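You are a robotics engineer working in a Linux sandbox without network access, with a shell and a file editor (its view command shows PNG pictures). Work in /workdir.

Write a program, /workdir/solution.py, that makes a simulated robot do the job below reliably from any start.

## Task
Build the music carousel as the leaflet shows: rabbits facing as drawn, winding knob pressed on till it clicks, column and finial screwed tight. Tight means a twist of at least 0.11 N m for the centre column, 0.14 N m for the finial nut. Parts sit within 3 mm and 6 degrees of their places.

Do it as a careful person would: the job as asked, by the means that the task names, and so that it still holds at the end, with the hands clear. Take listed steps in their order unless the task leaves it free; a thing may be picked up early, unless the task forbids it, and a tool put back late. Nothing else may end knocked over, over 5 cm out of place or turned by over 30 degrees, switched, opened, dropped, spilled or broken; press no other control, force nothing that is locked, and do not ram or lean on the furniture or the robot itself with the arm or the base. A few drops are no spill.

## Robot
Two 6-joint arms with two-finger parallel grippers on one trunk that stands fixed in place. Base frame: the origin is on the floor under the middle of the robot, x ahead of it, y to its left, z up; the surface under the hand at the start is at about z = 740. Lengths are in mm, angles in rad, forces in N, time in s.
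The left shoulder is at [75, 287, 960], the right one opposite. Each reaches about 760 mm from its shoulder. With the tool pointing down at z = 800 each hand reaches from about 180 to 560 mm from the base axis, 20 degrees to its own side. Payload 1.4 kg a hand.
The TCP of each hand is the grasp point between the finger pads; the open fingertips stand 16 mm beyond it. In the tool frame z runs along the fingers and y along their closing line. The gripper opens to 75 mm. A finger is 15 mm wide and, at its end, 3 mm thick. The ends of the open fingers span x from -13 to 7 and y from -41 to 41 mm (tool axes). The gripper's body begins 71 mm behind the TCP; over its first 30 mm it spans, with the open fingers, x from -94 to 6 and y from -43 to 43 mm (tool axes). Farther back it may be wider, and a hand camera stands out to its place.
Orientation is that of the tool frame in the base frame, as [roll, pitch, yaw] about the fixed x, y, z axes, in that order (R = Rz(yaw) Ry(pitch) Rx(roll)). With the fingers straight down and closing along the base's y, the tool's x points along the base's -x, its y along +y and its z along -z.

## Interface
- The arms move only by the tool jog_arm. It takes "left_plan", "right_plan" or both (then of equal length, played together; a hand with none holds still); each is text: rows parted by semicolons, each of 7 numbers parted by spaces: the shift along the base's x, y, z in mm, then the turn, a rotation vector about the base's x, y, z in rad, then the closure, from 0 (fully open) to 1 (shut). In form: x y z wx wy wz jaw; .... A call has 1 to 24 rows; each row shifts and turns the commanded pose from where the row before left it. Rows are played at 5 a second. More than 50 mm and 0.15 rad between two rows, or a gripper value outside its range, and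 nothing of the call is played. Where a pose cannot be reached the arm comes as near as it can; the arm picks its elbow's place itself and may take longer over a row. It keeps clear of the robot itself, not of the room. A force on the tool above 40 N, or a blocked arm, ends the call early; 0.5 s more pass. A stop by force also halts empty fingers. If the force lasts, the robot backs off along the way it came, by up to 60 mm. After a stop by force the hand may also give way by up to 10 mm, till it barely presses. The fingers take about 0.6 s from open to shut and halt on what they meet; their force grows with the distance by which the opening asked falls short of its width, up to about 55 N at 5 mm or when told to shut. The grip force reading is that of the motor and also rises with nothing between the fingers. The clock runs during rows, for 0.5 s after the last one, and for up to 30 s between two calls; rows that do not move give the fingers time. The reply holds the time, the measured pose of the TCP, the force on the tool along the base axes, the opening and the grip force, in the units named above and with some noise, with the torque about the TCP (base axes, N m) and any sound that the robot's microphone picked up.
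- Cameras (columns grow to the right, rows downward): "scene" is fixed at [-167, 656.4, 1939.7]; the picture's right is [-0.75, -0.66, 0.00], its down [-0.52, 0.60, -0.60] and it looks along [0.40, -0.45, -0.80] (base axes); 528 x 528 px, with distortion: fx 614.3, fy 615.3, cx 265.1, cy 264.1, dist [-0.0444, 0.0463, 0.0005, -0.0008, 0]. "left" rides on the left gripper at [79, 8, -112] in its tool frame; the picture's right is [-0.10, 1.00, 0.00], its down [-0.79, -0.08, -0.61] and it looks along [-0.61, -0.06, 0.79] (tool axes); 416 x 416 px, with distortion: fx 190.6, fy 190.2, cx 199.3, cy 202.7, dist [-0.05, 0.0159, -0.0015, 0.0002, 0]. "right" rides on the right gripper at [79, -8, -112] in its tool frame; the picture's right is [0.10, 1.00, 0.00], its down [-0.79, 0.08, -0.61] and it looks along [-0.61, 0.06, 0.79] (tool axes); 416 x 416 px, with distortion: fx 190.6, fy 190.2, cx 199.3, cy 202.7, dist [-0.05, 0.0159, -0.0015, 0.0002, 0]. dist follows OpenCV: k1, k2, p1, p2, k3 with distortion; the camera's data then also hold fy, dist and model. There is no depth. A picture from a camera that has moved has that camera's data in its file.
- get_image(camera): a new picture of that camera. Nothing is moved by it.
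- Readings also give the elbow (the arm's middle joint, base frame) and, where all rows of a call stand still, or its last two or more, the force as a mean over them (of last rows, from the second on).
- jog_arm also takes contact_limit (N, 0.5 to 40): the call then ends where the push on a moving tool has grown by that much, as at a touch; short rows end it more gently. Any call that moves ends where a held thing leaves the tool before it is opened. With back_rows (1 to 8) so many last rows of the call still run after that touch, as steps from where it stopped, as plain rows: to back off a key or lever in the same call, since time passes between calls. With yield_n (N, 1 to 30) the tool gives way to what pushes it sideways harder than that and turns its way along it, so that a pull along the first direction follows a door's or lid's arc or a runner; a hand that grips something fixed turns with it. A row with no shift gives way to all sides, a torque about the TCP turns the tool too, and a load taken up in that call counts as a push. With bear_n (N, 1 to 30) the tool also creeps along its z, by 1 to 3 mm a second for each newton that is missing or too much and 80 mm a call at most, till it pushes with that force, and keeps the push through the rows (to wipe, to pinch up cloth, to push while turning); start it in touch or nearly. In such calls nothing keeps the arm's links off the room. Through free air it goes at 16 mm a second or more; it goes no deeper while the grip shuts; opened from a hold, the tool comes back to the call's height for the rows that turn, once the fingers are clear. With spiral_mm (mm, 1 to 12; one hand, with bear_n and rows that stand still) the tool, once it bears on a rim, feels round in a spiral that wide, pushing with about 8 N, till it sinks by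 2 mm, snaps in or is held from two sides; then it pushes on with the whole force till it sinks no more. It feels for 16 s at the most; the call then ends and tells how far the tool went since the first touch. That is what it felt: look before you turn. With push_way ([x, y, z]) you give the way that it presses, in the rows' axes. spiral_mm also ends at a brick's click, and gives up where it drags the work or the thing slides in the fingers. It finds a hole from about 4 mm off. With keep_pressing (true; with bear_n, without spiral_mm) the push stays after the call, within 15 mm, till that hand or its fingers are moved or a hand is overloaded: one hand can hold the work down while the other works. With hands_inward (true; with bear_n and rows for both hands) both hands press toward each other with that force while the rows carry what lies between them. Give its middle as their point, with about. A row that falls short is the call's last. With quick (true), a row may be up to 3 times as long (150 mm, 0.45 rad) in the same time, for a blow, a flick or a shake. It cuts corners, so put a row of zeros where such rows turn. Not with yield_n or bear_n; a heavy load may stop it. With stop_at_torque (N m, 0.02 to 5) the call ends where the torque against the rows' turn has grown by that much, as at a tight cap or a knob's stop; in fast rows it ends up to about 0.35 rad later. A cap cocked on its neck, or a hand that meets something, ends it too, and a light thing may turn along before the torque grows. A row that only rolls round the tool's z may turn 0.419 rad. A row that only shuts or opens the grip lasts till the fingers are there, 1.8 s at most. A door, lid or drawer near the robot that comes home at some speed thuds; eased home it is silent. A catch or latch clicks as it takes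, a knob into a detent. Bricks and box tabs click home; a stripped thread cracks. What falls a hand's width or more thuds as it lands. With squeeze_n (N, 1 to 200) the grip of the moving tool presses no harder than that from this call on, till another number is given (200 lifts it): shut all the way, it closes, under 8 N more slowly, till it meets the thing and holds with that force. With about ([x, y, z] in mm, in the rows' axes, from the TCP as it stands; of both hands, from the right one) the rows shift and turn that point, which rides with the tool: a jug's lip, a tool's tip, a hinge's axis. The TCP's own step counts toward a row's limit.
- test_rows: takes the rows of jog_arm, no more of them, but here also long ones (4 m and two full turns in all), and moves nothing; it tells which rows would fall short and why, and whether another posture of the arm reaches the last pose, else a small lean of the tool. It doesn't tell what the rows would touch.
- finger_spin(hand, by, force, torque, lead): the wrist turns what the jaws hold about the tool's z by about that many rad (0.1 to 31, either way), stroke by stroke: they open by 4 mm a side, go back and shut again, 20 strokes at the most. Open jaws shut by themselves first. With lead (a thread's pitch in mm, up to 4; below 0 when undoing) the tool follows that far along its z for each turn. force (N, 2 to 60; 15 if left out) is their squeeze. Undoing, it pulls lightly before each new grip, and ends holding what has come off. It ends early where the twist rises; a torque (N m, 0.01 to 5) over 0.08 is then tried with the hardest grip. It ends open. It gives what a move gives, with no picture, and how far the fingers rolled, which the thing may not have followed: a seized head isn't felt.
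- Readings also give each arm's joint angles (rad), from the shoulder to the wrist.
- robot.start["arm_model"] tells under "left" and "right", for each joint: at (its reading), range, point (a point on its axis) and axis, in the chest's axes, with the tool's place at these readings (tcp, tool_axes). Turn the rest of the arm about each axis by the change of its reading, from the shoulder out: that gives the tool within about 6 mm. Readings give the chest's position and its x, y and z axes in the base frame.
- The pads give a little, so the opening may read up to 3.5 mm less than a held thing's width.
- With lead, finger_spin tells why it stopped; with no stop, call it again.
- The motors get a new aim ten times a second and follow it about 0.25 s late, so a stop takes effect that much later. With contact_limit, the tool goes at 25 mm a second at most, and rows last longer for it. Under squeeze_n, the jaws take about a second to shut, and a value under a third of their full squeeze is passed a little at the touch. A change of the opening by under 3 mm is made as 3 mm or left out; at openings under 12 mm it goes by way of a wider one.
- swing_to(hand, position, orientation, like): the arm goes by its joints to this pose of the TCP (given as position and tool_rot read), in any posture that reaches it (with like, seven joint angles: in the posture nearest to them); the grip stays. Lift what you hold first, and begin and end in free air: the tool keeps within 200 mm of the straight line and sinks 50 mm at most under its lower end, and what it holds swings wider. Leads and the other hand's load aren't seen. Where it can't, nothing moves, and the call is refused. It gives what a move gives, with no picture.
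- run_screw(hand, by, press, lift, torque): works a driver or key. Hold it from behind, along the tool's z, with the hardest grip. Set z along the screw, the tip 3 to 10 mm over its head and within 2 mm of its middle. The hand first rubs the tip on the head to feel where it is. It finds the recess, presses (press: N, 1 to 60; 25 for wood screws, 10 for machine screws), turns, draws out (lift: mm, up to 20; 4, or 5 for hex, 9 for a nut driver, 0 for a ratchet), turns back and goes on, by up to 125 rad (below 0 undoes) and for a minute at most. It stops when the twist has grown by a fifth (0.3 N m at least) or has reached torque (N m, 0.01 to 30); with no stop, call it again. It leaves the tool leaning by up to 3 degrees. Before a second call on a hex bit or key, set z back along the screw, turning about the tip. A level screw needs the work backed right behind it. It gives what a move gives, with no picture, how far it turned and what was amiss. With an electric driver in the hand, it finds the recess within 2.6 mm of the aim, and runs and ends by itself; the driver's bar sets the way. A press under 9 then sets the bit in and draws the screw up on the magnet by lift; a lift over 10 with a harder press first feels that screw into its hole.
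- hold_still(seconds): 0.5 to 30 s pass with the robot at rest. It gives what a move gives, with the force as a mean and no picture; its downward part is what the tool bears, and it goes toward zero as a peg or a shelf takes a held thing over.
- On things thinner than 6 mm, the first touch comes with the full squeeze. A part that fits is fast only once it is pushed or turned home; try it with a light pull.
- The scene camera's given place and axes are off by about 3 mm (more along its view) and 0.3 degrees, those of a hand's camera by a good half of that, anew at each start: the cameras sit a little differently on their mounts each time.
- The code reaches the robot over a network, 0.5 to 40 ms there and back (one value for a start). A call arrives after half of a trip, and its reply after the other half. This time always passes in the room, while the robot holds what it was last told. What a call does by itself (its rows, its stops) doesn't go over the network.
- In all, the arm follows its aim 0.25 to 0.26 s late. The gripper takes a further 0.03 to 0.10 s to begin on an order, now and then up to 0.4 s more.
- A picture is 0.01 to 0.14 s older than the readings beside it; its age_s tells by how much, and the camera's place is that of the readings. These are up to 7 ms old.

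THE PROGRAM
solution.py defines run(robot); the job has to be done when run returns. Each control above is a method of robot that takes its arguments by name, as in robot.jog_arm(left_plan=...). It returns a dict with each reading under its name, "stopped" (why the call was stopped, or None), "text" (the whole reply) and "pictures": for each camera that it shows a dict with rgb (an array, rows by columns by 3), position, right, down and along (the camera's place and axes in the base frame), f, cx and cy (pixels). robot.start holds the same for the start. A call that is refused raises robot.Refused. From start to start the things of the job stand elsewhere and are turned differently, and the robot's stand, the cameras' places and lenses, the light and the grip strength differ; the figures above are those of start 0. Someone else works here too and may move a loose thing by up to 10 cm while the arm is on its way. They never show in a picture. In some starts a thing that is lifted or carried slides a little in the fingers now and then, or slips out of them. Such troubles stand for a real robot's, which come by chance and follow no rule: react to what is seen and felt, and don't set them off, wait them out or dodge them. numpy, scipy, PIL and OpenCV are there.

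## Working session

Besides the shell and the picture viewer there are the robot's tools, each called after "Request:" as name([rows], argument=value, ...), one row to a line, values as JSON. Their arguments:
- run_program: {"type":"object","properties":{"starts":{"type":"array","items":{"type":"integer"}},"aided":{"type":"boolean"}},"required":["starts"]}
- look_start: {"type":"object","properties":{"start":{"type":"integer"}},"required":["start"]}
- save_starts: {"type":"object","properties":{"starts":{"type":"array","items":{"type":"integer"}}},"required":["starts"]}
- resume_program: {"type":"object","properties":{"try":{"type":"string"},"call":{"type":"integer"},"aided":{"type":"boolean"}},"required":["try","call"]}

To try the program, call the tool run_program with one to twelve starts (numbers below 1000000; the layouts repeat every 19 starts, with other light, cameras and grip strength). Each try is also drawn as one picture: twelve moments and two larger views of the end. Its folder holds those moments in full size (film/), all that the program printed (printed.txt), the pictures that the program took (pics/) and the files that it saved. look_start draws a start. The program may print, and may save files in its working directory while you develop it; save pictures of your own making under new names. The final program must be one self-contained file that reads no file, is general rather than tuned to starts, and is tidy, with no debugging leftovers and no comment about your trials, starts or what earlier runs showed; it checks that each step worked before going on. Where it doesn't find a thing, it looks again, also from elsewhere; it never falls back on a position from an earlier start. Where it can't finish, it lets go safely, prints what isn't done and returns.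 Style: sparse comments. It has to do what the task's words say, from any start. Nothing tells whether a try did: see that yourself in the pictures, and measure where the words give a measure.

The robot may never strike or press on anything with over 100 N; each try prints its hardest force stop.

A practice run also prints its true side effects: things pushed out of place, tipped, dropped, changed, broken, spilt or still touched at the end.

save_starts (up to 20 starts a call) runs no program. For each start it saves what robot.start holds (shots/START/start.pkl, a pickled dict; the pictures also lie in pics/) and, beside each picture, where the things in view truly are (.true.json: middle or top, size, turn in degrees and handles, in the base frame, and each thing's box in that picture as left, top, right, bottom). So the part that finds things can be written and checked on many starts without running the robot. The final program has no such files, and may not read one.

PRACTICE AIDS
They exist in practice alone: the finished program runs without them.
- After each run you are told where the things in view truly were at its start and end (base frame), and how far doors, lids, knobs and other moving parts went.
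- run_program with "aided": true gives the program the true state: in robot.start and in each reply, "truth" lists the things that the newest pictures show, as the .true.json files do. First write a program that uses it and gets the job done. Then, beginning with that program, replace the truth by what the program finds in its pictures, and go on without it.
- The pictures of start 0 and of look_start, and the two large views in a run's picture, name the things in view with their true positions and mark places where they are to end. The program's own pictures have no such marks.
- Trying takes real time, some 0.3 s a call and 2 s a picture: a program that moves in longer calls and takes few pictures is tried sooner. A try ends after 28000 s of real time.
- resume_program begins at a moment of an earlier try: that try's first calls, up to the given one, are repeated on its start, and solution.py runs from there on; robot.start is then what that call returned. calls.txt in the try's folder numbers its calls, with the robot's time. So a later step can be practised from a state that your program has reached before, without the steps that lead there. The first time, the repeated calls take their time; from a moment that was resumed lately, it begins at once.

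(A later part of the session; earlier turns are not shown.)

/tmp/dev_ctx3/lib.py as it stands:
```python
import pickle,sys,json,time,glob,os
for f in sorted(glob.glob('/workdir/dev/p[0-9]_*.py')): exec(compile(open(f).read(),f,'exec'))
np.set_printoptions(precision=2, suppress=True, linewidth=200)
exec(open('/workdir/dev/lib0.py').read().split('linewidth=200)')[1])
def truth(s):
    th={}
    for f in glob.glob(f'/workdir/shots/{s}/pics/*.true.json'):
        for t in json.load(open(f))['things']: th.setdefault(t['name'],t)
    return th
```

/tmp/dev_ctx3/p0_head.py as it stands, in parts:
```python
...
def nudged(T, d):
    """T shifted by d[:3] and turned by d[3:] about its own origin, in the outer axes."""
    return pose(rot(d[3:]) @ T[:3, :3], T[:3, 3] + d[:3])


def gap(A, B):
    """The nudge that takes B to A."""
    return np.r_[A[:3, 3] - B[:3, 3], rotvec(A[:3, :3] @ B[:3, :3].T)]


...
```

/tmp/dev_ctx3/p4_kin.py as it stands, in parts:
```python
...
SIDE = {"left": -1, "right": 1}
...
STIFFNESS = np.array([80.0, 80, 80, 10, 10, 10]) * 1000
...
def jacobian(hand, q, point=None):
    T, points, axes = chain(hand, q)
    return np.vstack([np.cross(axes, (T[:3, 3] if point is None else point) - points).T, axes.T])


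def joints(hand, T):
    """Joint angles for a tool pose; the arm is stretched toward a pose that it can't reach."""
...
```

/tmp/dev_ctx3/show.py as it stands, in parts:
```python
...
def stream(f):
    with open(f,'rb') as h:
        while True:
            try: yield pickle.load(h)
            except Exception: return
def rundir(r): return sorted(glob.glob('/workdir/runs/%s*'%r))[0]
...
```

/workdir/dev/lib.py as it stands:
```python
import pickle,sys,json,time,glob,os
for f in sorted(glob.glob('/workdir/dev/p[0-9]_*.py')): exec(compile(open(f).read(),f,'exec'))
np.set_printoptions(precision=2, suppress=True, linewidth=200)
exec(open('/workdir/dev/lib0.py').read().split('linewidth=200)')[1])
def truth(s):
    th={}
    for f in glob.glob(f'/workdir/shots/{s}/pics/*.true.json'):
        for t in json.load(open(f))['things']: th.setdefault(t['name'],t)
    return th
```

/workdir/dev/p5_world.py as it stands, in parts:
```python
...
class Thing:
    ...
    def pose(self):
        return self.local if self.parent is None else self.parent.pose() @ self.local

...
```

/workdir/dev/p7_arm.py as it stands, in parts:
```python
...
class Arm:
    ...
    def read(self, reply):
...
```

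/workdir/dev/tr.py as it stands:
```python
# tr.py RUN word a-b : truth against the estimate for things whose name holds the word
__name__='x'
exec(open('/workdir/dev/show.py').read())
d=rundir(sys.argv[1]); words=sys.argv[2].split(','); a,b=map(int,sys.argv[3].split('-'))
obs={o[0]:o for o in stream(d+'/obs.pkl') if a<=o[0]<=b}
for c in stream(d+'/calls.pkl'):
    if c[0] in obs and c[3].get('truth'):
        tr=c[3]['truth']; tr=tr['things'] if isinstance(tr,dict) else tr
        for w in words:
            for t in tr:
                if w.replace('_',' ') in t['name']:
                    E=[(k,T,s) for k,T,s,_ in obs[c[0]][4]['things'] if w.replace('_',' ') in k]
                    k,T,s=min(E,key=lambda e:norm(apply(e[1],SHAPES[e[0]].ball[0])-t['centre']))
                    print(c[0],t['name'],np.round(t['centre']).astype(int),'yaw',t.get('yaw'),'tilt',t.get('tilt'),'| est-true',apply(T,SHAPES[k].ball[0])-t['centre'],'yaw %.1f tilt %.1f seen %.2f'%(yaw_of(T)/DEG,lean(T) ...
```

View /workdir/v/a.png

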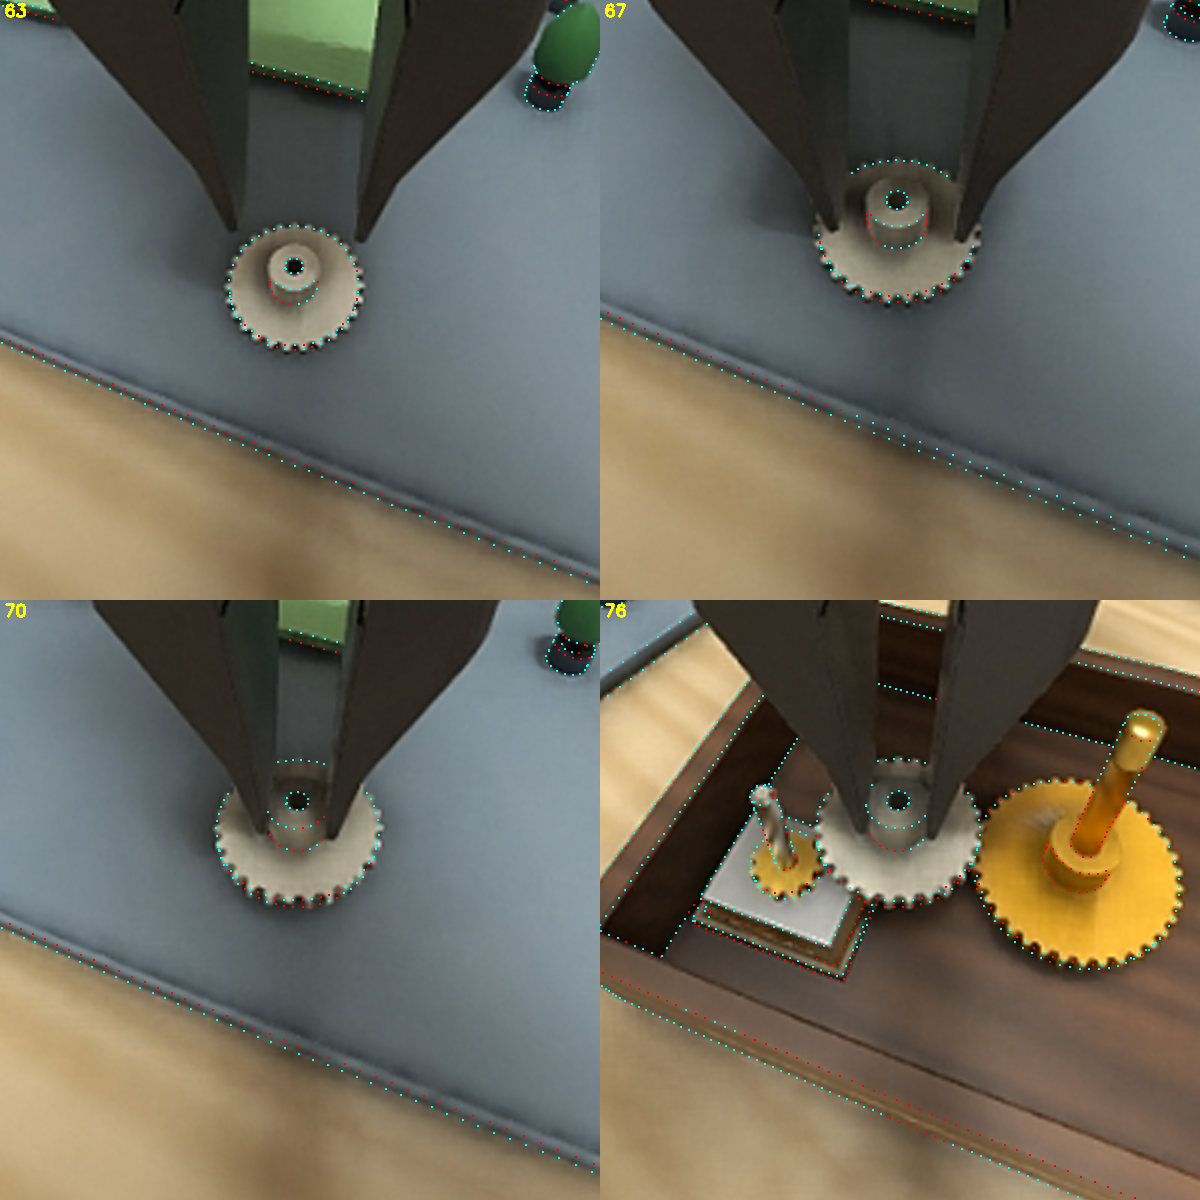

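```bash
cd /workdir; cat > dev/fc.py <<'E'
# fc.py RUN a-b : force, rows' sum and position per call
__name__='x'
exec(open('/workdir/dev/show.py').read())
d=rundir(sys.argv[1]); a,b=map(int,sys.argv[2].split('-'))
for n,name,kw,rep,cmd in stream(d+'/calls.pkl'):
    if a<=n<=b and name!='get_image':
        h='left' if 'left_plan' in kw else 'right'
        rows=np.array([[float(x) for x in r.split()] for r in kw.get(h+'_plan','0 0 0 0 0 0 0').split(';')])
        print(n,name[:4],h[0],len(rows),'sum',rows[:,:3].sum(0),(rows[:,3:6].sum(0)*1000).round(0),'pos',np.array(rep[h+'_position']),'cmd-pos',cmd[h][0][:3,3]-rep[h+'_position'],'F',np.array(rep[h+'_contact_force']),'M',np.array(rep[h+'_moment']))
E
python dev/fc.py 023_start7 74-118; python dev/tr.py 023_start7 small_gear 74-116
```

```text
75 jog_ l 20 sum [ -79.1 -292.5   29.7] [-16. 130. 277.] pos [330.1  20.5 821.7] cmd-pos [-3.18 -1.16 -6.22] F [-0.1  0.2 -0.2] M [0.03 0.01 0.  ]
77 jog_ l 6 sum [ -1.3  -2.4 -21.1] [   6. -116.    9.] pos [327.1  18.5 800.7] cmd-pos [ 0.64 -0.63 -2.02] F [0.8 0.2 2.3] M [ 0.    0.02 -0.01]
78 jog_ l 2 sum [ 0.6  0.  -3.8] [-3. -6. -5.] pos [327.   18.6 800.5] cmd-pos [ 0.45 -0.18 -2.89] F [1.6 0.1 4.4] M [-0.01 -0.01 -0.02]
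79 jog_ l 2 sum [ 0.7 -0.2 -2.6] [ 2. -1.  0.] pos [327.   18.5 800.5] cmd-pos [ 0.33  0.43 -5.23] F [ 1.1 -1.   4.3] M [ 0.02  0.04 -0.01]
81 jog_ l 2 sum [ 2.3 -2.4 -2.2] [  7. -12.   2.] pos [327.   18.3 800.2] cmd-pos [ 2.26 -1.73 -3.81] F [-1.9  2.   5.9] M [0.03 0.02 0.01]
82 jog_ l 2 sum [ 1.8 -0.9 -2.5] [-1. -6.  2.] pos [328.   17.3 800.1] cmd-pos [ 1.52 -0.46 -3.72] F [-1.8  1.9  6.3] M [0.03 0.02 0.02]
83 jog_ l 2 sum [ 0.7  0.1 -2.3] [-2. -8.  2.] pos [328.1  17.2 800.1] cmd-pos [-0.39  1.39 -4.94] F [0.6 0.7 8.3] M [0.02 0.06 0.  ]
85 jog_ l 2 sum [ 0.7  0.5 -2.8] [ 2. -7.  3.] pos [328.1  17.3 799.9] cmd-pos [-0.28  1.74 -5.42] F [-0.6 -0.3  9.5] M [ 0.08  0.09 -0.01]
86 jog_ l 2 sum [ 0.6  0.4 -2.8] [ 4. -3.  3.] pos [327.9  17.2 799.6] cmd-pos [ 0.08  1.94 -5.14] F [-1.3  3.  11.2] M [ 0.02  0.05 -0.06]
87 jog_ l 2 sum [ 0.8  0.5 -2.5] [ 4. -4.  2.] pos [328.1  17.4 799.6] cmd-pos [ 0.11  1.97 -5.14] F [-1.7  0.7 10.9] M [ 0.02  0.06 -0.05]
89 jog_ l 11 sum [  0.7   0.7 -16.8] [ 4. -4.  2.] pos [328.3  17.4 798.8] cmd-pos [  0.18   2.44 -18.78] F [-1.2  1.6 18.8] M [ 0.14  0.1  -0.02]
90 jog_ l 14 sum [-0.4 -2.7  1.7] [-13.   8.  -2.] pos [328.3  17.1 798.7] cmd-pos [ -0.22   0.04 -16.98] F [-2.5  3.  18.4] M [ 0.03  0.08 -0.01]
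92 jog_ l 2 sum [-0.1  0.1 -2.7] [0. 0. 0.] pos [328.3  17.  798.6] cmd-pos [-1.58  1.33 -5.42] F [-2.3  3.5 18.5] M [ 0.07  0.08 -0.03]
93 jog_ l 2 sum [ 0.7  1.5 -2.9] [ 8. -6.  2.] pos [328.4  17.1 798.5] cmd-pos [-0.6   2.39 -5.42] F [-1.7  3.1 20.1] M [ 0.12  0.09 -0.06]
94 jog_ l 2 sum [ 0.5  1.3 -2.7] [ 6. -5.  0.] pos [328.4  17.1 798.4] cmd-pos [-0.68  2.32 -5.24] F [ 0.3  2.7 21.5] M [ 0.07  0.09 -0.07]
95 jog_ l 2 sum [ 0.5  1.3 -2.6] [ 8. -3.  0.] pos [328.5  17.  798.2] cmd-pos [-0.81  2.39 -5.04] F [-1.9  2.2 22.5] M [ 0.08  0.14 -0.01]
97 jog_ l 2 sum [ 0.6  1.1 -2.8] [ 5. -6.  1.] pos [328.6  17.  798. ] cmd-pos [-0.7   2.49 -5.54] F [-1.4  2.1 24.3] M [ 0.14  0.12 -0.04]
98 jog_ l 2 sum [ 0.4  1.4 -2.9] [ 6. -5.  1.] pos [328.5  17.  797.9] cmd-pos [-0.57  2.53 -5.44] F [-1.9  2.7 24.9] M [ 0.09  0.13 -0.04]
99 jog_ l 2 sum [ 0.4  1.4 -2.8] [ 5. -6. -1.] pos [328.5  17.  797.7] cmd-pos [-0.19  3.02 -5.24] F [-2.8  1.7 26.8] M [ 0.06  0.12 -0.01]
101 jog_ l 2 sum [ 0.5  1.1 -2.9] [ 5. -6.  4.] pos [328.6  17.2 797.4] cmd-pos [-0.14  2.91 -5.56] F [-1.5  2.4 28.3] M [ 0.12  0.16 -0.04]
102 jog_ l 2 sum [ 0.4  1.2 -3. ] [ 6. -4.  0.] pos [328.6  17.3 797.2] cmd-pos [-0.16  2.73 -5.44] F [-2.5  2.5 28.6] M [0.06 0.12 0.01]
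103 jog_ l 2 sum [ 0.3  1.  -2.7] [ 5. -3.  1.] pos [328.8  17.5 797.1] cmd-pos [-0.4   2.54 -5.23] F [-2.1  1.5 29.3] M [0.13 0.18 0.  ]
105 jog_ l 12 sum [  0.1   1.2 -17. ] [-6.  6.  1.] pos [328.   18.7 792.5] cmd-pos [  0.34   1.57 -15.03] F [-3.5  3.6 35.9] M [0.11 0.15 0.  ]
106 jog_ l 14 sum [ 0.8 -1.6  1.4] [  9. -11.   0.] pos [327.2  17.8 792.5] cmd-pos [  1.94   0.87 -13.63] F [-2.8  4.4 34.2] M [ 0.09  0.17 -0.03]
108 jog_ l 2 sum [ 0.   0.  -0.2] [0. 0. 0.] pos [327.3  17.7 792.5] cmd-pos [-0.81  1.97 -2.69] F [-2.9  5.2 35. ] M [ 0.09  0.16 -0.01]
109 jog_ l 3 sum [1.6 0.1 1.5] [-14.   6.  24.] pos [328.6  18.6 792.5] cmd-pos [-0.36  0.92 -1.01] F [-2.6  4.1 35. ] M [ 0.08  0.17 -0.06]
111 jog_ l 2 sum [ 1.5  0.9 -0.1] [-7. -2. 13.] pos [329.1  19.1 792.4] cmd-pos [ 0.82  1.16 -0.11] F [-3.1  4.2 34.4] M [ 0.16  0.15 -0.07]
112 jog_ l 2 sum [ 1.1  1.4 -1. ] [ 10. -11.   3.] pos [329.   18.9 792.3] cmd-pos [ 1.68  2.1  -0.25] F [-2.9  4.  35.3] M [ 0.12  0.15 -0.06]
113 jog_ l 2 sum [ 0.8  1.6 -1.4] [ 7. -7. -4.] pos [328.9  19.4 792.4] cmd-pos [ 1.61  1.77 -0.45] F [-3.4  2.  35.5] M [0.17 0.22 0.01]
115 jog_ l 2 sum [ 0.6  2.5 -4.5] [4. 6. 2.] pos [329.2  19.7 792. ] cmd-pos [ 1.17  3.28 -4.01] F [-4.9  2.7 37.6] M [0.05 0.16 0.03]
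116 jog_ l 2 sum [ 1.3  1.7 -2.4] [  8. -10.  -1.] pos [328.   21.1 791. ] cmd-pos [ 2.06  2.08 -3.73] F [-3.6  2.5 37.9] M [ 0.17  0.2  -0.03]
117 jog_ l 2 sum [ 4.  -0.9 -0.1] [  1. -15.  -3.] pos [322.6  21.1 801.5] cmd-pos [  9.33   0.2  -12.75] F [-0.7  0.4  1.7] M [0.01 0.02 0.03]
74 small gear [409 310 772] yaw -92.0 tilt 0 | est-true [-8.92 -0.08  1.47] yaw -91.7 tilt 6.3 seen 0.48
76 small gear [336  27 809] yaw -76.0 tilt 6 | est-true [-10.62  -2.42   7.05] yaw -75.7 tilt 6.2 seen 0.76
80 small gear [333  25 787] yaw -76.0 tilt 0 | est-true [-11.14  -1.89   7.24] yaw -75.1 tilt 1.4 seen 0.63
84 small gear [334  24 788] yaw -76.0 tilt 1 | est-true [-11.13  -2.32   6.23] yaw -75.5 tilt 0.7 seen 0.61
88 small gear [334  24 788] yaw -76.0 tilt 1 | est-true [-11.19  -2.54   6.23] yaw -75.5 tilt 0.4 seen 0.57
91 small gear [334  24 788] yaw -76.0 tilt 0 | est-true [-11.41  -2.7    6.11] yaw -75.3 tilt 0.9 seen 0.63
96 small gear [334  24 788] yaw -76.0 tilt 0 | est-true [-11.38  -2.85   6.18] yaw -75.3 tilt 0.9 seen 0.60
100 small gear [334  24 788] yaw -76.0 tilt 1 | est-true [-11.55  -3.04   6.37] yaw -75.5 tilt 0.4 seen 0.60
104 small gear [334  23 788] yaw -76.0 tilt 1 | est-true [-11.56  -2.16   6.59] yaw -75.5 tilt 0.3 seen 0.57
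107 small gear [335  23 788] yaw -76.0 tilt 1 | est-true [-12.48  -1.68   3.66] yaw -75.7 tilt 0.6 seen 0.54
110 small gear [335  23 788] yaw -76.0 tilt 1 | est-true [-12.11  -2.4    5.03] yaw -75.4 tilt 0.6 seen 0.57
114 small gear [335  23 788] yaw -75.0 tilt 1 | est-true [-12.08  -2.65   5.61] yaw -74.4 tilt 0.1 seen 0.57
```

```bash
cd /workdir; cat dev/p4_kin.py | sed -n 1,30p; cat > /tmp/lagtrue.py <<'E'
__name__='x'
exec(open('/workdir/dev/show.py').read())
for r in sys.argv[1:]:
    d=rundir(r); cmd={}; out={'left':[], 'right':[]}; short=0
    for n,name,kw,rep,c in stream(d+'/calls.pkl'):
        if name=='get_image': continue
        P={h:pose(Rotation.from_euler('xyz',rep[h+'_tool_rot']).as_matrix(),rep[h+'_position']) for h in SIDE}
        if name=='start': cmd=dict(P); continue
        for h in SIDE:
            if h+'_plan' in kw:
                rows=np.array([[float(x) for x in r.split()] for r in kw[h+'_plan'].split(';')])
                for row in rows: cmd[h]=nudged(cmd[h],row[:6])
                if 'joints allow' in rep['text']:
                    short+=1; print(n,[l for l in rep['text'].split('\n') if 'joints allow' in l][0][:300])
                if rep.get('stopped'): cmd[h]=P[h]
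                q=joints(h,P[h]); lag=joints(h,cmd[h])-q
                F=np.r_[rep[h+'_contact_force'],np.array(rep[h+'_moment'])*1000]
                out[h].append(np.r_[n,lag*1000,F[:3],-(jacobian(h,q).T@F)/STIFFNESS*1000,gap(cmd[h],P[h])[:3]])
    pickle.dump(out,open('/tmp/lag_%s.pkl'%r,'wb'))
    for h in SIDE:
        A=np.array(out[h])
        if len(A)>10:
            print(r,h,len(A),'short',short)
            for a in A[::max(len(A)//14,1)]: print('  ',int(a[0]),'lag',a[1:7].round(1),'F',a[7:10],'Flag',a[10:16].round(1),'mm',a[16:].round(1))
E
python /tmp/lagtrue.py 023_start12 023_start7 | cut -c1-250
```

```text
# ---------------------------------------------------------------- arm geometry

SIDE = {"left": -1, "right": 1}
FOREARM = np.hypot(245, 60)
LOW = np.array([-2.58, -1.53, 0.25, -1.53, -1.53, -2.06])
HIGH = np.array([2.58, 2.05, 3.05, 1.53, 1.53, 2.06])
STIFFNESS = np.array([80.0, 80, 80, 10, 10, 10]) * 1000
MASSES = (0.0, 1.47, 0.98, 0.47, 0.40, 0.75)


def tool_axes(yaw, tilt):
    """Fingers down, leaning forward by tilt, the camera behind them."""
    return rot([0, 0, yaw]) @ rot([0, np.pi - tilt, 0])


def chain(hand, q):
    """The tool's pose, and the joints' points and axes."""
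    p, R = np.array([60, -300 * SIDE[hand], 960.0]), np.eye(3)
    points, axes = [], []
    for angle, k, link in zip(q, (2, 1, 1, 1, 0, 2),
                              ([20, 0, 0], [0, 0, 264], [-60, 0, 245], [0, 0, 74], [0, 0, 0], [44, 0, 166.3])):
        points.append(p)
        axes.append(R[:, k])
        R = R @ rot(np.eye(3)[k] * angle)
        p = p + R @ link
    return pose(R, p), np.array(points), np.array(axes)


def forward(hand, q):
    return chain(hand, q)[0]
1 left joints allow a turn about the tool's z of: [2.269, -2.269]
2 right joints allow a turn about the tool's z of: [2.269, -2.269]
4 right joints allow a turn about the tool's z of: [2.094, -2.094]
5 right joints allow a turn about the tool's z of: [2.094, -2.094]
7 right joints allow a turn about the tool's z of: [2.793, -1.571]
9 right joints allow a turn about the tool's z of: [1.571, -2.618]
11 right joints allow a turn about the tool's z of: [1.92, -2.269]
13 right joints allow a turn about the tool's z of: [1.92, -2.269]
14 right joints allow a turn about the tool's z of: [1.92, -2.269]
16 right joints allow a turn about the tool's z of: [1.92, -2.269]
17 right joints allow a turn about the tool's z of: [1.92, -2.269]
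19 right joints allow a turn about the tool's z of: [2.094, -2.094]
21 right joints allow a turn about the tool's z of: [2.094, -2.094]
22 right joints allow a turn about the tool's z of: [2.094, -2.094]
23 right joints allow a turn about the tool's z of: [2.094, -2.094]
25 right joints allow a turn about the tool's z of: [2.094, -2.094]
27 right joints allow a turn about the tool's z of: [2.094, -2.094]
28 right joints allow a turn about the tool's z of: [2.094, -2.094]
29 right joints allow a turn about the tool's z of: [2.094, -2.094]
31 right joints allow a turn about the tool's z of: [1.745, -2.443]
33 right joints allow a turn about the tool's z of: [1.745, -2.443]
34 right joints allow a turn about the tool's z of: [1.745, -2.443]
36 right joints allow a turn about the tool's z of: [1.745, -2.443]
37 right joints allow a turn about the tool's z of: [1.745, -2.443]
39 right joints allow a turn about the tool's z of: [2.443, -1.745]
41 right joints allow a turn about the tool's z of: [2.443, -1.745]
42 right joints allow a turn about the tool's z of: [2.443, -1.745]
43 right joints allow a turn about the tool's z of: [2.443, -1.745]
45 right joints allow a turn about the tool's z of: [2.443, -1.745]
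46 right joints allow a turn about the tool's z of: [2.443, -1.745]
48 right joints allow a turn about the tool's z of: [2.443, -1.745]
49 right joints allow a turn about the tool's z of: [2.443, -1.745]
50 right joints allow a turn about the tool's z of: [2.443, -1.745]
52 right joints allow a turn about the tool's z of: [1.745, -2.269]
54 right joints allow a turn about the tool's z of: [1.92, -2.269]
55 right joints allow a turn about the tool's z of: [1.745, -2.269]
56 right joints allow a turn about the tool's z of: [1.745, -2.269]
57 right joints allow a turn about the tool's z of: [1.745, -2.269]
59 right joints allow a turn about the tool's z of: [1.745, -2.269]
60 right joints allow a turn about the tool's z of: [1.745, -2.269]
62 right joints allow a turn about the tool's z of: [1.745, -2.269]
63 right joints allow a turn about the tool's z of: [1.745, -2.269]
65 right joints allow a turn about the tool's z of: [2.269, -1.92]
67 right joints allow a turn about the tool's z of: [2.269, -1.92]
68 right joints allow a turn about the tool's z of: [2.269, -1.92]
69 right joints allow a turn about the tool's z of: [2.269, -1.92]
71 right joints allow a turn about the tool's z of: [2.269, -1.92]
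72 right joints allow a turn about the tool's z of: [2.269, -1.92]
73 right joints allow a turn about the tool's z of: [2.269, -1.92]
75 right joints allow a turn about the tool's z of: [2.269, -1.92]
76 right joints allow a turn about the tool's z of: [2.269, -1.92]
77 right joints allow a turn about the tool's z of: [2.269, -1.92]
79 right joints allow a turn about the tool's z of: [2.269, -1.92]
80 right joints allow a turn about the tool's z of: [2.269, -1.92]
81 right joints allow a turn about the tool's z of: [2.269, -1.92]
83 right joints allow a turn about the tool's z of: [2.269, -1.92]
84 right joints allow a turn about the tool's z of: [2.269, -1.92]
85 right joints allow a turn about the tool's z of: [2.269, -1.92]
86 right joints allow a turn about the tool's z of: [2.269, -1.92]
88 right joints allow a turn about the tool's z of: [2.269, -1.92]
89 right joints allow a turn about the tool's z of: [2.269, -1.92]
90 right joints allow a turn about the tool's z of: [2.269, -1.92]
92 right joints allow a turn about the tool's z of: [2.269, -1.92]
93 right joints allow a turn about the tool's z of: [2.269, -1.92]
94 right joints allow a turn about the tool's z of: [2.269, -1.92]
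96 right joints allow a turn about the tool's z of: [2.269, -1.92]
97 right joints allow a turn about the tool's z of: [2.269, -1.92]
99 right joints allow a turn about the tool's z of: [2.269, -1.92]
100 right joints allow a turn about the tool's z of: [2.269, -1.92]
101 right joints allow a turn about the tool's z of: [2.269, -1.92]
102 right joints allow a turn about the tool's z of: [2.269, -1.92]
104 right joints allow a turn about the tool's z of: [2.094, -1.92]
105 right joints allow a turn about the tool's z of: [2.094, -1.92]
106 right joints allow a turn about the tool's z of: [2.094, -1.92]
108 right joints allow a turn about the tool's z of: [2.094, -1.92]
109 right joints allow a turn about the tool's z of: [2.094, -1.92]
111 right joints allow a turn about the tool's z of: [2.094, -1.92]
112 right joints allow a turn about the tool's z of: [2.094, -1.92]
114 right joints allow a turn about the tool's z of: [2.094, -1.92]
115 right joints allow a turn about the tool's z of: [2.094, -2.094]
116 right joints allow a turn about the tool's z of: [2.094, -2.094]
117 right joints allow a turn about the tool's z of: [2.094, -2.094]
119 right joints allow a turn about the tool's z of: [2.094, -2.094]
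120 right joints allow a turn about the tool's z of: [2.094, -2.094]
122 right joints allow a turn about the tool's z of: [2.094, -2.094]
123 right joints allow a turn about the tool's z of: [2.094, -2.094]
124 right joints allow a turn about the tool's z of: [2.094, -2.094]
126 right joints allow a turn about the tool's z of: [1.92, -2.269]
128 right joints allow a turn about the tool's z of: [1.92, -2.269]
129 right joints allow a turn about the tool's z of: [1.92, -2.269]
130 right joints allow a turn about the tool's z of: [1.92, -2.269]
132 right joints allow a turn about the tool's z of: [1.92, -2.269]
133 right joints allow a turn about the tool's z of: [1.92, -2.269]
135 right joints allow a turn about the tool's z of: [2.269, -1.92]
137 right joints allow a turn about the tool's z of: [2.269, -1.92]
138 right joints allow a turn about the tool's z of: [2.269, -1.92]
139 right joints allow a turn about the tool's z of: [2.269, -1.92]
141 right joints allow a turn about the tool's z of: [2.269, -1.92]
142 right joints allow a turn about the tool's z of: [2.269, -1.92]
144 right joints allow a turn about the tool's z of: [2.269, -1.92]
145 right joints allow a turn about the tool's z of: [2.269, -1.92]
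146 right joints allow a turn about the tool's z of: [2.269, -1.92]
148 right joints allow a turn about the tool's z of: [2.094, -2.094]
150 right joints allow a turn about the tool's z of: [2.094, -1.92]
151 right joints allow a turn about the tool's z of: [2.094, -2.094]
152 right joints allow a turn about the tool's z of: [2.094, -2.094]
153 right joints allow a turn about the tool's z of: [2.094, -2.094]
155 right joints allow a turn about the tool's z of: [2.094, -2.094]
156 right joints allow a turn about the tool's z of: [2.094, -2.094]
158 right joints allow a turn about the tool's z of: [2.094, -2.094]
160 right joints allow a turn about the tool's z of: [2.094, -2.094]
161 right joints allow a turn about the tool's z of: [2.094, -2.094]
163 right joints allow a turn about the tool's z of: [2.094, -2.094]
165 right joints allow a turn about the tool's z of: [2.094, -2.094]
166 right joints allow a turn about the tool's z of: [2.094, -2.094]
167 right joints allow a turn about the tool's z of: [2.094, -2.094]
169 right joints allow a turn about the tool's z of: [1.92, -2.269]
171 right joints allow a turn about the tool's z of: [1.92, -2.269]
172 right joints allow a turn about the tool's z of: [1.92, -2.269]
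173 right joints allow a turn about the tool's z of: [1.92, -2.269]
175 right joints allow a turn about the tool's z of: [1.92, -2.269]
176 right joints allow a turn about the tool's z of: [1.92, -2.269]
178 right joints allow a turn about the tool's z of: [1.92, -2.269]
179 right joints allow a turn about the tool's z of: [1.92, -2.269]
181 right joints allow a turn about the tool's z of: [1.92, -2.269]
183 right joints allow a turn about the tool's z of: [1.92, -2.269]
184 right joints allow a turn about the tool's z of: [1.92, -2.269]
185 right joints allow a turn about the tool's z of: [1.92, -2.269]
187 right joints allow a turn about the tool's z of: [1.92, -2.269]
188 right joints allow a turn about the tool's z of: [1.92, -2.269]
189 right joints allow a turn about the tool's z of: [1.92, -2.269]
191 right joints allow a turn about the tool's z of: [1.92, -2.269]
193 right joints allow a turn about the tool's z of: [1.92, -2.269]
194 right joints allow a turn about the tool's z of: [1.92, -2.269]
195 right joints allow a turn about the tool's z of: [1.92, -2.269]
197 right joints allow a turn about the tool's z of: [0.0, -0.873]
198 right joints allow a turn about the tool's z of: [0.175, -0.175]
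200 right joints allow a turn about the tool's z of: [0.349, -0.175]
201 right joints allow a turn about the tool's z of: [0.349, -0.175]
202 right joints allow a turn about the tool's z of: [0.349, -0.175]
203 right joints allow a turn about the tool's z of: [0.349, -0.175]
205 right joints allow a turn about the tool's z of: [0.349, -0.175]
207 right joints allow a turn about the tool's z of: [0.349, -0.175]
208 right joints allow a turn about the tool's z of: [0.349, -0.175]
210 right joints allow a turn about the tool's z of: [2.443, -1.745]
211 right joints allow a turn about the tool's z of: [1.745, -2.443]
213 right joints allow a turn about the tool's z of: [1.745, -2.443]
214 right joints allow a turn about the tool's z of: [1.745, -2.443]
215 right joints allow a turn about the tool's z of: [1.745, -2.443]
217 right joints allow a turn about the tool's z of: [1.745, -2.443]
218 right joints allow a turn about the tool's z of: [1.745, -2.443]
220 right joints allow a turn about the tool's z of: [1.745, -2.443]
221 right joints allow a turn about the tool's z of: [1.745, -2.443]
222 right joints allow a turn about the tool's z of: [1.745, -2.443]
223 right joints allow a turn about the tool's z of: [1.745, -2.443]
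224 right joints allow a turn about the tool's z of: [1.745, -2.443]
225 right joints allow a turn about the tool's z of: [1.745, -2.443]
226 right joints allow a turn about the tool's z of: [1.745, -2.443]
228 right joints allow a turn about the tool's z of: [2.618, -1.571]
230 right joints allow a turn about the tool's z of: [2.618, -1.396]
231 right joints allow a turn about the tool's z of: [2.618, -1.571]
232 right joints allow a turn about the tool's z of: [2.618, -1.571]
234 right joints allow a turn about the tool's z of: [2.618, -1.571]
235 right joints allow a turn about the tool's z of: [2.618, -1.571]
237 right joints allow a turn about the tool's z of: [1.745, -2.443]
239 right joints allow a turn about the tool's z of: [1.745, -2.443]
240 right joints allow a turn about the tool's z of: [1.745, -2.443]
241 right joints allow a turn about the tool's z of: [1.745, -2.443]
243 right joints allow a turn about the tool's z of: [1.745, -2.443]
245 right joints allow a turn about the tool's z of: [1.745, -2.443]
246 right joints allow a turn about the tool's z of: [1.745, -2.443]
248 right joints allow a turn about the tool's z of: [1.745, -2.443]
249 right joints allow a turn about the tool's z of: [1.745, -2.443]
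250 right joints allow a turn about the tool's z of: [1.745, -2.443]
252 right joints allow a turn about the tool's z of: [2.094, -2.094]
254 right joints allow a turn about the tool's z of: [2.094, -2.094]
255 right joints allow a turn about the tool's z of: [2.094, -2.094]
256 right joints allow a turn about the tool's z of: [2.094, -2.094]
257 right joints allow a turn about the tool's z of: [2.094, -2.094]
259 right joints allow a turn about the tool's z of: [2.094, -2.094]
260 right joints allow a turn about the tool's z of: [2.094, -2.094]
261 right joints allow a turn about the tool's z of: [2.094, -2.094]
263 right joints allow a turn about the tool's z of: [2.094, -2.094]
265 right joints allow a turn about the tool's z of: [2.094, -2.094]
266 right joints allow a turn about the tool's z of: [2.094, -2.094]
268 right joints allow a turn about the tool's z of: [2.269, -1.92]
270 right joints allow a turn about the tool's z of: [2.269, -1.92]
271 right joints allow a turn about the tool's z of: [2.269, -1.92]
272 right joints allow a turn about the tool's z of: [2.269, -1.92]
274 right joints allow a turn about the tool's z of: [2.269, -1.92]
275 right joints allow a turn about the tool's z of: [2.269, -1.92]
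277 right joints allow a turn about the tool's z of: [2.269, -1.92]
278 right joints allow a turn about the tool's z of: [2.269, -1.92]
279 right joints allow a turn about the tool's z of: [2.269, -1.92]
281 right joints allow a turn about the tool's z of: [3.665, -0.349]
282 right joints allow a turn about the tool's z of: [3.665, -0.349]
283 right joints allow a turn about the tool's z of: [3.665, -0.349]
285 right joints allow a turn about the tool's z of: [3.665, -0.349]
286 right joints allow a turn about the tool's z of: [3.665, -0.349]
287 right joints allow a turn about the tool's z of: [3.665, -0.349]
289 right joints allow a turn about the tool's z of: [3.665, -0.349]
290 right joints allow a turn about the tool's z of: [0.524, -3.665]
291 right joints allow a turn about the tool's z of: [0.524, -3.665]
292 right joints allow a turn about the tool's z of: [0.524, -3.665]
293 right joints allow a turn about the tool's z of: [0.524, -3.665]
< truncated lines 236-267 >
....665, -0.349]
332 right joints allow a turn about the tool's z of: [0.698, -3.491]
333 right joints allow a turn about the tool's z of: [0.524, -3.665]
334 right joints allow a turn about the tool's z of: [0.524, -3.665]
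335 right joints allow a turn about the tool's z of: [0.524, -3.665]
336 right joints allow a turn about the tool's z of: [3.665, -0.349]
337 right joints allow a turn about the tool's z of: [3.665, -0.349]
338 right joints allow a turn about the tool's z of: [3.665, -0.349]
340 right joints allow a turn about the tool's z of: [3.665, -0.349]
342 right joints allow a turn about the tool's z of: [3.665, -0.349]
343 right joints allow a turn about the tool's z of: [1.222, -2.967]
344 right joints allow a turn about the tool's z of: [1.047, -2.967]
348 right joints allow a turn about the tool's z of: [1.047, -2.967]
349 right joints allow a turn about the tool's z of: [1.047, -3.142]
353 right joints allow a turn about the tool's z of: [1.047, -3.142]
354 right joints allow a turn about the tool's z of: [1.047, -3.142]
355 right joints allow a turn about the tool's z of: [1.047, -3.142]
357 right joints allow a turn about the tool's z of: [3.142, -0.873]
358 right joints allow a turn about the tool's z of: [4.189, 0.0]
360 right joints allow a turn about the tool's z of: [4.189, 0.0]
361 right joints allow a turn about the tool's z of: [4.189, 0.0]
362 right joints allow a turn about the tool's z of: [4.189, 0.0]
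363 right joints allow a turn about the tool's z of: [4.189, 0.0]
365 right joints allow a turn about the tool's z of: [4.189, 0.0]
366 right joints allow a turn about the tool's z of: [4.189, 0.0]
368 right joints allow a turn about the tool's z of: [3.142, -1.047]
369 right joints allow a turn about the tool's z of: [3.142, -1.047]
371 right joints allow a turn about the tool's z of: [3.142, -1.047]
372 right joints allow a turn about the tool's z of: [3.142, -1.047]
373 right joints allow a turn about the tool's z of: [3.142, -1.047]
375 right joints allow a turn about the tool's z of: [3.142, -1.047]
376 right joints allow a turn about the tool's z of: [3.142, -1.047]
377 right joints allow a turn about the tool's z of: [3.142, -1.047]
379 right joints allow a turn about the tool's z of: [3.142, -1.047]
380 right joints allow a turn about the tool's z of: [3.142, -1.047]
381 right joints allow a turn about the tool's z of: [3.142, -1.047]
383 right joints allow a turn about the tool's z of: [3.142, -1.047]
384 right joints allow a turn about the tool's z of: [3.142, -1.047]
386 right joints allow a turn about the tool's z of: [3.142, -1.047]
387 right joints allow a turn about the tool's z of: [3.142, -1.047]
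388 right joints allow a turn about the tool's z of: [3.142, -1.047]
390 right joints allow a turn about the tool's z of: [1.745, -2.443]
391 right joints allow a turn about the tool's z of: [1.047, -2.967]
393 right joints allow a turn about the tool's z of: [1.047, -2.967]
394 right joints allow a turn about the tool's z of: [1.047, -2.967]
395 right joints allow a turn about the tool's z of: [1.047, -2.967]
396 right joints allow a turn about the tool's z of: [1.047, -2.967]
398 right joints allow a turn about the tool's z of: [1.047, -2.967]
399 right joints allow a turn about the tool's z of: [1.047, -2.967]
401 right joints allow a turn about the tool's z of: [1.745, -2.443]
403 right joints allow a turn about the tool's z of: [1.745, -2.443]
404 right joints allow a turn about the tool's z of: [1.745, -2.443]
405 right joints allow a turn about the tool's z of: [1.745, -2.443]
407 right joints allow a turn about the tool's z of: [1.745, -2.443]
408 right joints allow a turn about the tool's z of: [1.745, -2.443]
410 right joints allow a turn about the tool's z of: [1.745, -2.443]
411 right joints allow a turn about the tool's z of: [1.745, -2.443]
413 right joints allow a turn about the tool's z of: [1.745, -2.443]
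414 right joints allow a turn about the tool's z of: [1.745, -2.443]
415 right joints allow a turn about the tool's z of: [1.745, -2.443]
417 right joints allow a turn about the tool's z of: [1.222, -2.967]
419 right joints allow a turn about the tool's z of: [1.222, -2.967]
420 right joints allow a turn about the tool's z of: [1.222, -2.967]
421 right joints allow a turn about the tool's z of: [1.222, -2.967]
423 right joints allow a turn about the tool's z of: [1.222, -2.967]
424 right joints allow a turn about the tool's z of: [1.222, -2.967]
426 right joints allow a turn about the tool's z of: [2.618, -1.571]
427 right joints allow a turn about the tool's z of: [3.491, -0.698]
429 right joints allow a turn about the tool's z of: [3.491, -0.698]
430 right joints allow a turn about the tool's z of: [3.491, -0.698]
432 right joints allow a turn about the tool's z of: [3.491, -0.698]
433 right joints allow a turn about the tool's z of: [3.491, -0.698]
434 right joints allow a turn about the tool's z of: [3.491, -0.698]
436 right joints allow a turn about the tool's z of: [3.491, -0.698]
437 right joints allow a turn about the tool's z of: [3.491, -0.698]
439 right joints allow a turn about the tool's z of: [3.491, -0.698]
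441 right joints allow a turn about the tool's z of: [3.491, -0.698]
442 right joints allow a turn about the tool's z of: [3.491, -0.698]
443 right joints allow a turn about the tool's z of: [3.491, -0.698]
023_start12 right 314 short 315
   2 lag [-8.7 -3.8  4.7  4.2 -0.9 -1.7] F [-0.7  0.8 -0.6] Flag [  0.8  -1.1  -4.4 -20.6  -9.6   6.6] mm [-1.7  2.  -0.2]
   37 lag [  1.6  -5.9 -11.8  10.    2.9  -0.9] F [ 0.5 -0.5 -0.5] Flag [  4.3  -2.6  -1.4   1.4 -11.2   0.7] mm [1.3 2.  5.4]
   69 lag [ -4.   -3.7   2.6 -20.1  -7.8   3.9] F [-0.4  0.3  0. ] Flag [ -1.5  -1.8  -2.6 -17.3   2.9  -2.6] mm [4.5 0.1 0.1]
   99 lag [  0.5  -7.8 -25.3 -83.2 -26.    2.6] F [-4.4 -2.  -1.8] Flag [   9.   -19.1  -25.  -109.8  -34.8    4.2] mm [30.   6.5  6.4]
   129 lag [-1.6 15.4 -4.8 -4.7  8.8 -0.8] F [0.7 1.1 3.1] Flag [-3.1 23.3 15.5 41.   8.8 -2.4] mm [ 1.2 -2.1 -6.6]
   161 lag [-1.7 -5.6  0.3 -6.2  6.1  1.5] F [-1.2  0.7 -0.3] Flag [ -4.7  -3.3  -4.7 -25.5  18.4  -5.2] mm [ 2.3 -1.5  2.4]
   194 lag [-0.8  6.2  4.5 -4.1 -3.3  3.4] F [-0.3  0.1  0.3] Flag [-0.2  0.9 -0.5 -9.8 -3.9 -2.7] mm [-1.2  0.3 -4. ]
   224 lag [-3.  -0.8  3.1 -1.5 -3.8 -2.5] F [-1.3  0.2  0.3] Flag [ -2.5  -1.   -4.5 -32.9   5.1   4.1] mm [-0.4 -0.8 -0.3]
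   256 lag [  3.7 -13.   12.2  -6.8   4.    2.3] F [ 2.2 -4.1 -0.5] Flag [  1.5   4.6  12.6 104.   -0.6   2.8] mm [1.5 0.5 3.7]
   287 lag [ 3.4 -6.5  4.6 -1.5 10.6 -1.6] F [1.8 0.5 0. ] Flag [-3.1  1.7  6.8 44.6  4.9  8. ] mm [-0.3 -0.4  1.9]
   313 lag [-3.4 -3.2 -2.4  5.1 -8.6 -3.3] F [ 1.  -0.2 -0.3] Flag [ 0.8 -0.3  3.1 26.5 -1.5 -5.5] mm [-0.3  0.1  2.2]
   338 lag [  4.1 -11.9  11.9 -11.4   4.8  -0.6] F [ 2.  -0.4 -2. ] Flag [ 2.1 -8.2  0.9 45.   3.8  3.5] mm [0.2 0.9 1.9]
   373 lag [ 5.9 -4.1 -7.7  3.8 -2.4 18.1] F [-0.8 -0.7 -1. ] Flag [  3.9  -5.5  -5.9 -15.3  -2.1  -6.4] mm [1.2 3.3 2.8]
   404 lag [ 2.1  7.3 -2.5 -1.2  1.9 17.3] F [-0.2  1.2 -0.6] Flag [ -6.1  -3.4  -4.  -13.7  22.   -1.1] mm [ 0.8  1.1 -1.9]
   436 lag [ -0.4   1.  -15.3  11.9  -2.8  16. ] F [2.4 0.2 0.1] Flag [-2.3  3.4  8.9 57.9  8.5  6.6] mm [0.8 0.4 3.4]
1 left joints allow a turn about the tool's z of: [2.269, -2.269]
2 right joints allow a turn about the tool's z of: [2.269, -2.269]
4 left joints allow a turn about the tool's z of: [2.094, -2.094]
5 left joints allow a turn about the tool's z of: [2.094, -2.094]
7 left joints allow a turn about the tool's z of: [2.618, -1.571]
9 left joints allow a turn about the tool's z of: [1.571, -2.618]
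11 left joints allow a turn about the tool's z of: [2.618, -1.396]
13 left joints allow a turn about the tool's z of: [2.618, -1.396]
14 left joints allow a turn about the tool's z of: [2.618, -1.396]
15 left joints allow a turn about the tool's z of: [2.618, -1.396]
17 left joints allow a turn about the tool's z of: [2.618, -1.396]
18 left joints allow a turn about the tool's z of: [3.142, -1.047]
19 left joints allow a turn about the tool's z of: [3.142, -1.047]
20 left joints allow a turn about the tool's z of: [3.142, -1.047]
21 left joints allow a turn about the tool's z of: [3.142, -1.047]
22 left joints allow a turn about the tool's z of: [3.142, -1.047]
24 left joints allow a turn about the tool's z of: [1.396, -2.793]
26 left joints allow a turn about the tool's z of: [1.396, -2.793]
27 left joints allow a turn about the tool's z of: [1.396, -2.793]
28 left joints allow a turn about the tool's z of: [1.396, -2.793]
29 left joints allow a turn about the tool's z of: [1.396, -2.793]
31 left joints allow a turn about the tool's z of: [1.396, -2.793]
32 left joints allow a turn about the tool's z of: [1.396, -2.793]
34 left joints allow a turn about the tool's z of: [2.269, -1.92]
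36 left joints allow a turn about the tool's z of: [2.269, -1.92]
37 left joints allow a turn about the tool's z of: [2.269, -1.92]
38 left joints allow a turn about the tool's z of: [2.269, -1.92]
40 left joints allow a turn about the tool's z of: [2.269, -1.92]
42 left joints allow a turn about the tool's z of: [2.269, -1.92]
43 left joints allow a turn about the tool's z of: [2.269, -1.92]
44 left joints allow a turn about the tool's z of: [2.269, -1.92]
46 left joints allow a turn about the tool's z of: [1.222, -2.967]
48 left joints allow a turn about the tool's z of: [1.222, -2.967]
49 left joints allow a turn about the tool's z of: [1.222, -2.967]
50 left joints allow a turn about the tool's z of: [1.222, -2.967]
52 left joints allow a turn about the tool's z of: [1.222, -2.967]
53 left joints allow a turn about the tool's z of: [1.222, -2.967]
55 left joints allow a turn about the tool's z of: [2.618, -1.571]
57 left joints allow a turn about the tool's z of: [2.618, -1.571]
58 left joints allow a turn about the tool's z of: [2.618, -1.571]
60 left joints allow a turn about the tool's z of: [2.618, -1.571]
61 left joints allow a turn about the tool's z of: [2.618, -1.571]
63 left joints allow a turn about the tool's z of: [2.618, -1.571]
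64 left joints allow a turn about the tool's z of: [2.618, -1.571]
65 left joints allow a turn about the tool's z of: [2.618, -1.571]
67 left joints allow a turn about the tool's z of: [1.745, -2.443]
69 left joints allow a turn about the tool's z of: [1.745, -2.443]
70 left joints allow a turn about the tool's z of: [1.745, -2.443]
72 left joints allow a turn about the tool's z of: [1.745, -2.443]
73 left joints allow a turn about the tool's z of: [1.745, -2.443]
75 left joints allow a turn about the tool's z of: [2.793, -1.396]
77 left joints allow a turn about the tool's z of: [2.793, -1.222]
78 left joints allow a turn about the tool's z of: [2.793, -1.222]
79 left joints allow a turn about the tool's z of: [2.793, -1.222]
81 left joints allow a turn about the tool's z of: [2.793, -1.222]
82 left joints allow a turn about the tool's z of: [2.793, -1.222]
83 left joints allow a turn about the tool's z of: [2.793, -1.222]
85 left joints allow a turn about the tool's z of: [2.793, -1.222]
86 left joints allow a turn about the tool's z of: [2.793, -1.222]
87 left joints allow a turn about the tool's z of: [2.793, -1.222]
89 left joints allow a turn about the tool's z of: [2.793, -1.222]
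90 left joints allow a turn about the tool's z of: [2.793, -1.222]
92 left joints allow a turn about the tool's z of: [2.793, -1.222]
93 left joints allow a turn about the tool's z of: [2.793, -1.222]
94 left joints allow a turn about the tool's z of: [2.793, -1.222]
95 left joints allow a turn about the tool's z of: [2.793, -1.222]
97 left joints allow a turn about the tool's z of: [2.793, -1.222]
98 left joints allow a turn about the tool's z of: [2.793, -1.222]
99 left joints allow a turn about the tool's z of: [2.793, -1.222]
101 left joints allow a turn about the tool's z of: [2.967, -1.222]
102 left joints allow a turn about the tool's z of: [2.967, -1.222]
103 left joints allow a turn about the tool's z of: [2.967, -1.222]
105 left joints allow a turn about the tool's z of: [2.793, -1.222]
106 left joints allow a turn about the tool's z of: [2.967, -1.222]
108 left joints allow a turn about the tool's z of: [2.967, -1.222]
109 left joints allow a turn about the tool's z of: [2.967, -1.222]
111 left joints allow a turn about the tool's z of: [2.967, -1.222]
112 left joints allow a turn about the tool's z of: [2.967, -1.222]
113 left joints allow a turn about the tool's z of: [2.967, -1.222]
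115 left joints allow a turn about the tool's z of: [2.967, -1.222]
116 left joints allow a turn about the tool's z of: [2.967, -1.222]
117 left joints allow a turn about the tool's z of: [2.967, -1.222]
023_start7 left 81 short 82
   1 lag [ 2.  -4.   3.2  3.7 -1.  -7. ] F [ 0.3 -0.1  1.3] Flag [ 0.9  2.9  3.6 -4.2 -4.8 -0.6] mm [-0.4 -1.7  0.1]
   11 lag [ 2.3 -0.   9.4 -6.3 -4.4 -2.3] F [-1.4  0.9  0. ] Flag [ -1.1  -2.1  -5.  -36.1   4.4  -7.6] mm [-0.1  2.  -2.4]
   18 lag [-20.5 -15.4  11.1  50.3  55.6  38.6] F [ 3.5 -0.1 -0.1] Flag [-14.7   5.9  14.   66.6  57.2  42. ] mm [-21.8  -1.4   2.5]
   24 lag [-0.   6.9 -6.3  2.9 -0.5 -2.7] F [-1.8 -0.1 -0.3] Flag [  1.8  -3.   -7.5 -36.3  -9.8   7.2] mm [ 0.6 -0.2 -0.9]
   31 lag [ 1.  -7.   2.2  4.1  0.4 -2.3] F [-0.1  0.2  0.1] Flag [-0.8  0.  -0.6 -4.6  5.9 -0.4] mm [-0.7  0.4  2. ]
   38 lag [ 0.9 -7.3  1.5 -4.1  4.3 -1.2] F [-0.5  0.4 -0.6] Flag [ -0.1  -3.7  -4.2 -12.6   1.7   3.6] mm [ 0.8 -1.4  2.1]
   46 lag [ 2.3  6.   5.2 -5.6  0.   3.6] F [0.5 0.3 0.3] Flag [-0.4  1.8  2.8  8.8  5.2 -5.1] mm [-1.6  0.6 -3.2]
   53 lag [  1.9 -16.4   6.4  -4.9   1.1   2. ] F [ 0.   0.5 -1.3] Flag [-2.5 -5.  -2.3  6.2  9.4 -0.3] mm [1.4 0.9 4.4]
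   61 lag [-0.6 14.7  7.5 -9.8 -1.7 -4.3] F [-0.5  1.7  3.6] Flag [ -4.1  15.9   3.7 -34.5   8.4  -6.8] mm [-2.   1.9 -7.8]
   69 lag [ 3.5  2.9  3.2 -2.3 -3.3  3.4] F [ 0.3 -0.8 -0.2] Flag [  3.5  -0.1   1.1   8.2 -15.5   3. ] mm [-1.2  1.9 -1.5]
   77 lag [ -5.6  -0.7  12.5 -21.4 -10.8  -7.1] F [0.8 0.2 2.3] Flag [-3.4 11.3  7.4  2.6  3.2 -1.8] mm [ 0.2 -1.  -3.1]
   83 lag [ -4.   25.2  21.2 -73.3 -19.7 -11.8] F [0.6 0.7 8.3] Flag [ -4.5  37.5  19.3 -30.6  -9.9  -2.9] mm [  5.3  -3.1 -15.9]
   90 lag [  -6.2   73.3   32.3 -135.7  -32.7  -17.7] F [-2.5  3.  18.4] Flag [  -1.1   76.    26.3 -153.2  -46.4  -12.7] mm [  7.5  -3.6 -37.7]
   97 lag [  -5.7  100.    42.3 -164.9  -63.   -18.6] F [-1.4  2.1 24.3] Flag [  -1.6  104.9   45.9 -143.8  -55.1  -11.8] mm [  9.4   1.8 -50.7]
   103 lag [  -2.   125.9   58.1 -203.8  -85.8  -17.3] F [-2.1  1.5 29.3] Flag [   2.4  127.2   57.2 -162.3  -83.1   -6.2] mm [ 11.2   7.4 -64.1]
   111 lag [   4.8  146.6   63.8 -249.2  -82.8  -31.1] F [-3.1  4.2 34.4] Flag [  -2.4  144.8   56.4 -243.4  -75.4  -24.8] mm [ 14.9   6.4 -73.8]
   117 lag [0. 0. 0. 0. 0. 0.] F [-0.7  0.4  1.7] Flag [  0.8   5.9   0.2 -26.8  -8.8   1.4] mm [0. 0. 0.]
```

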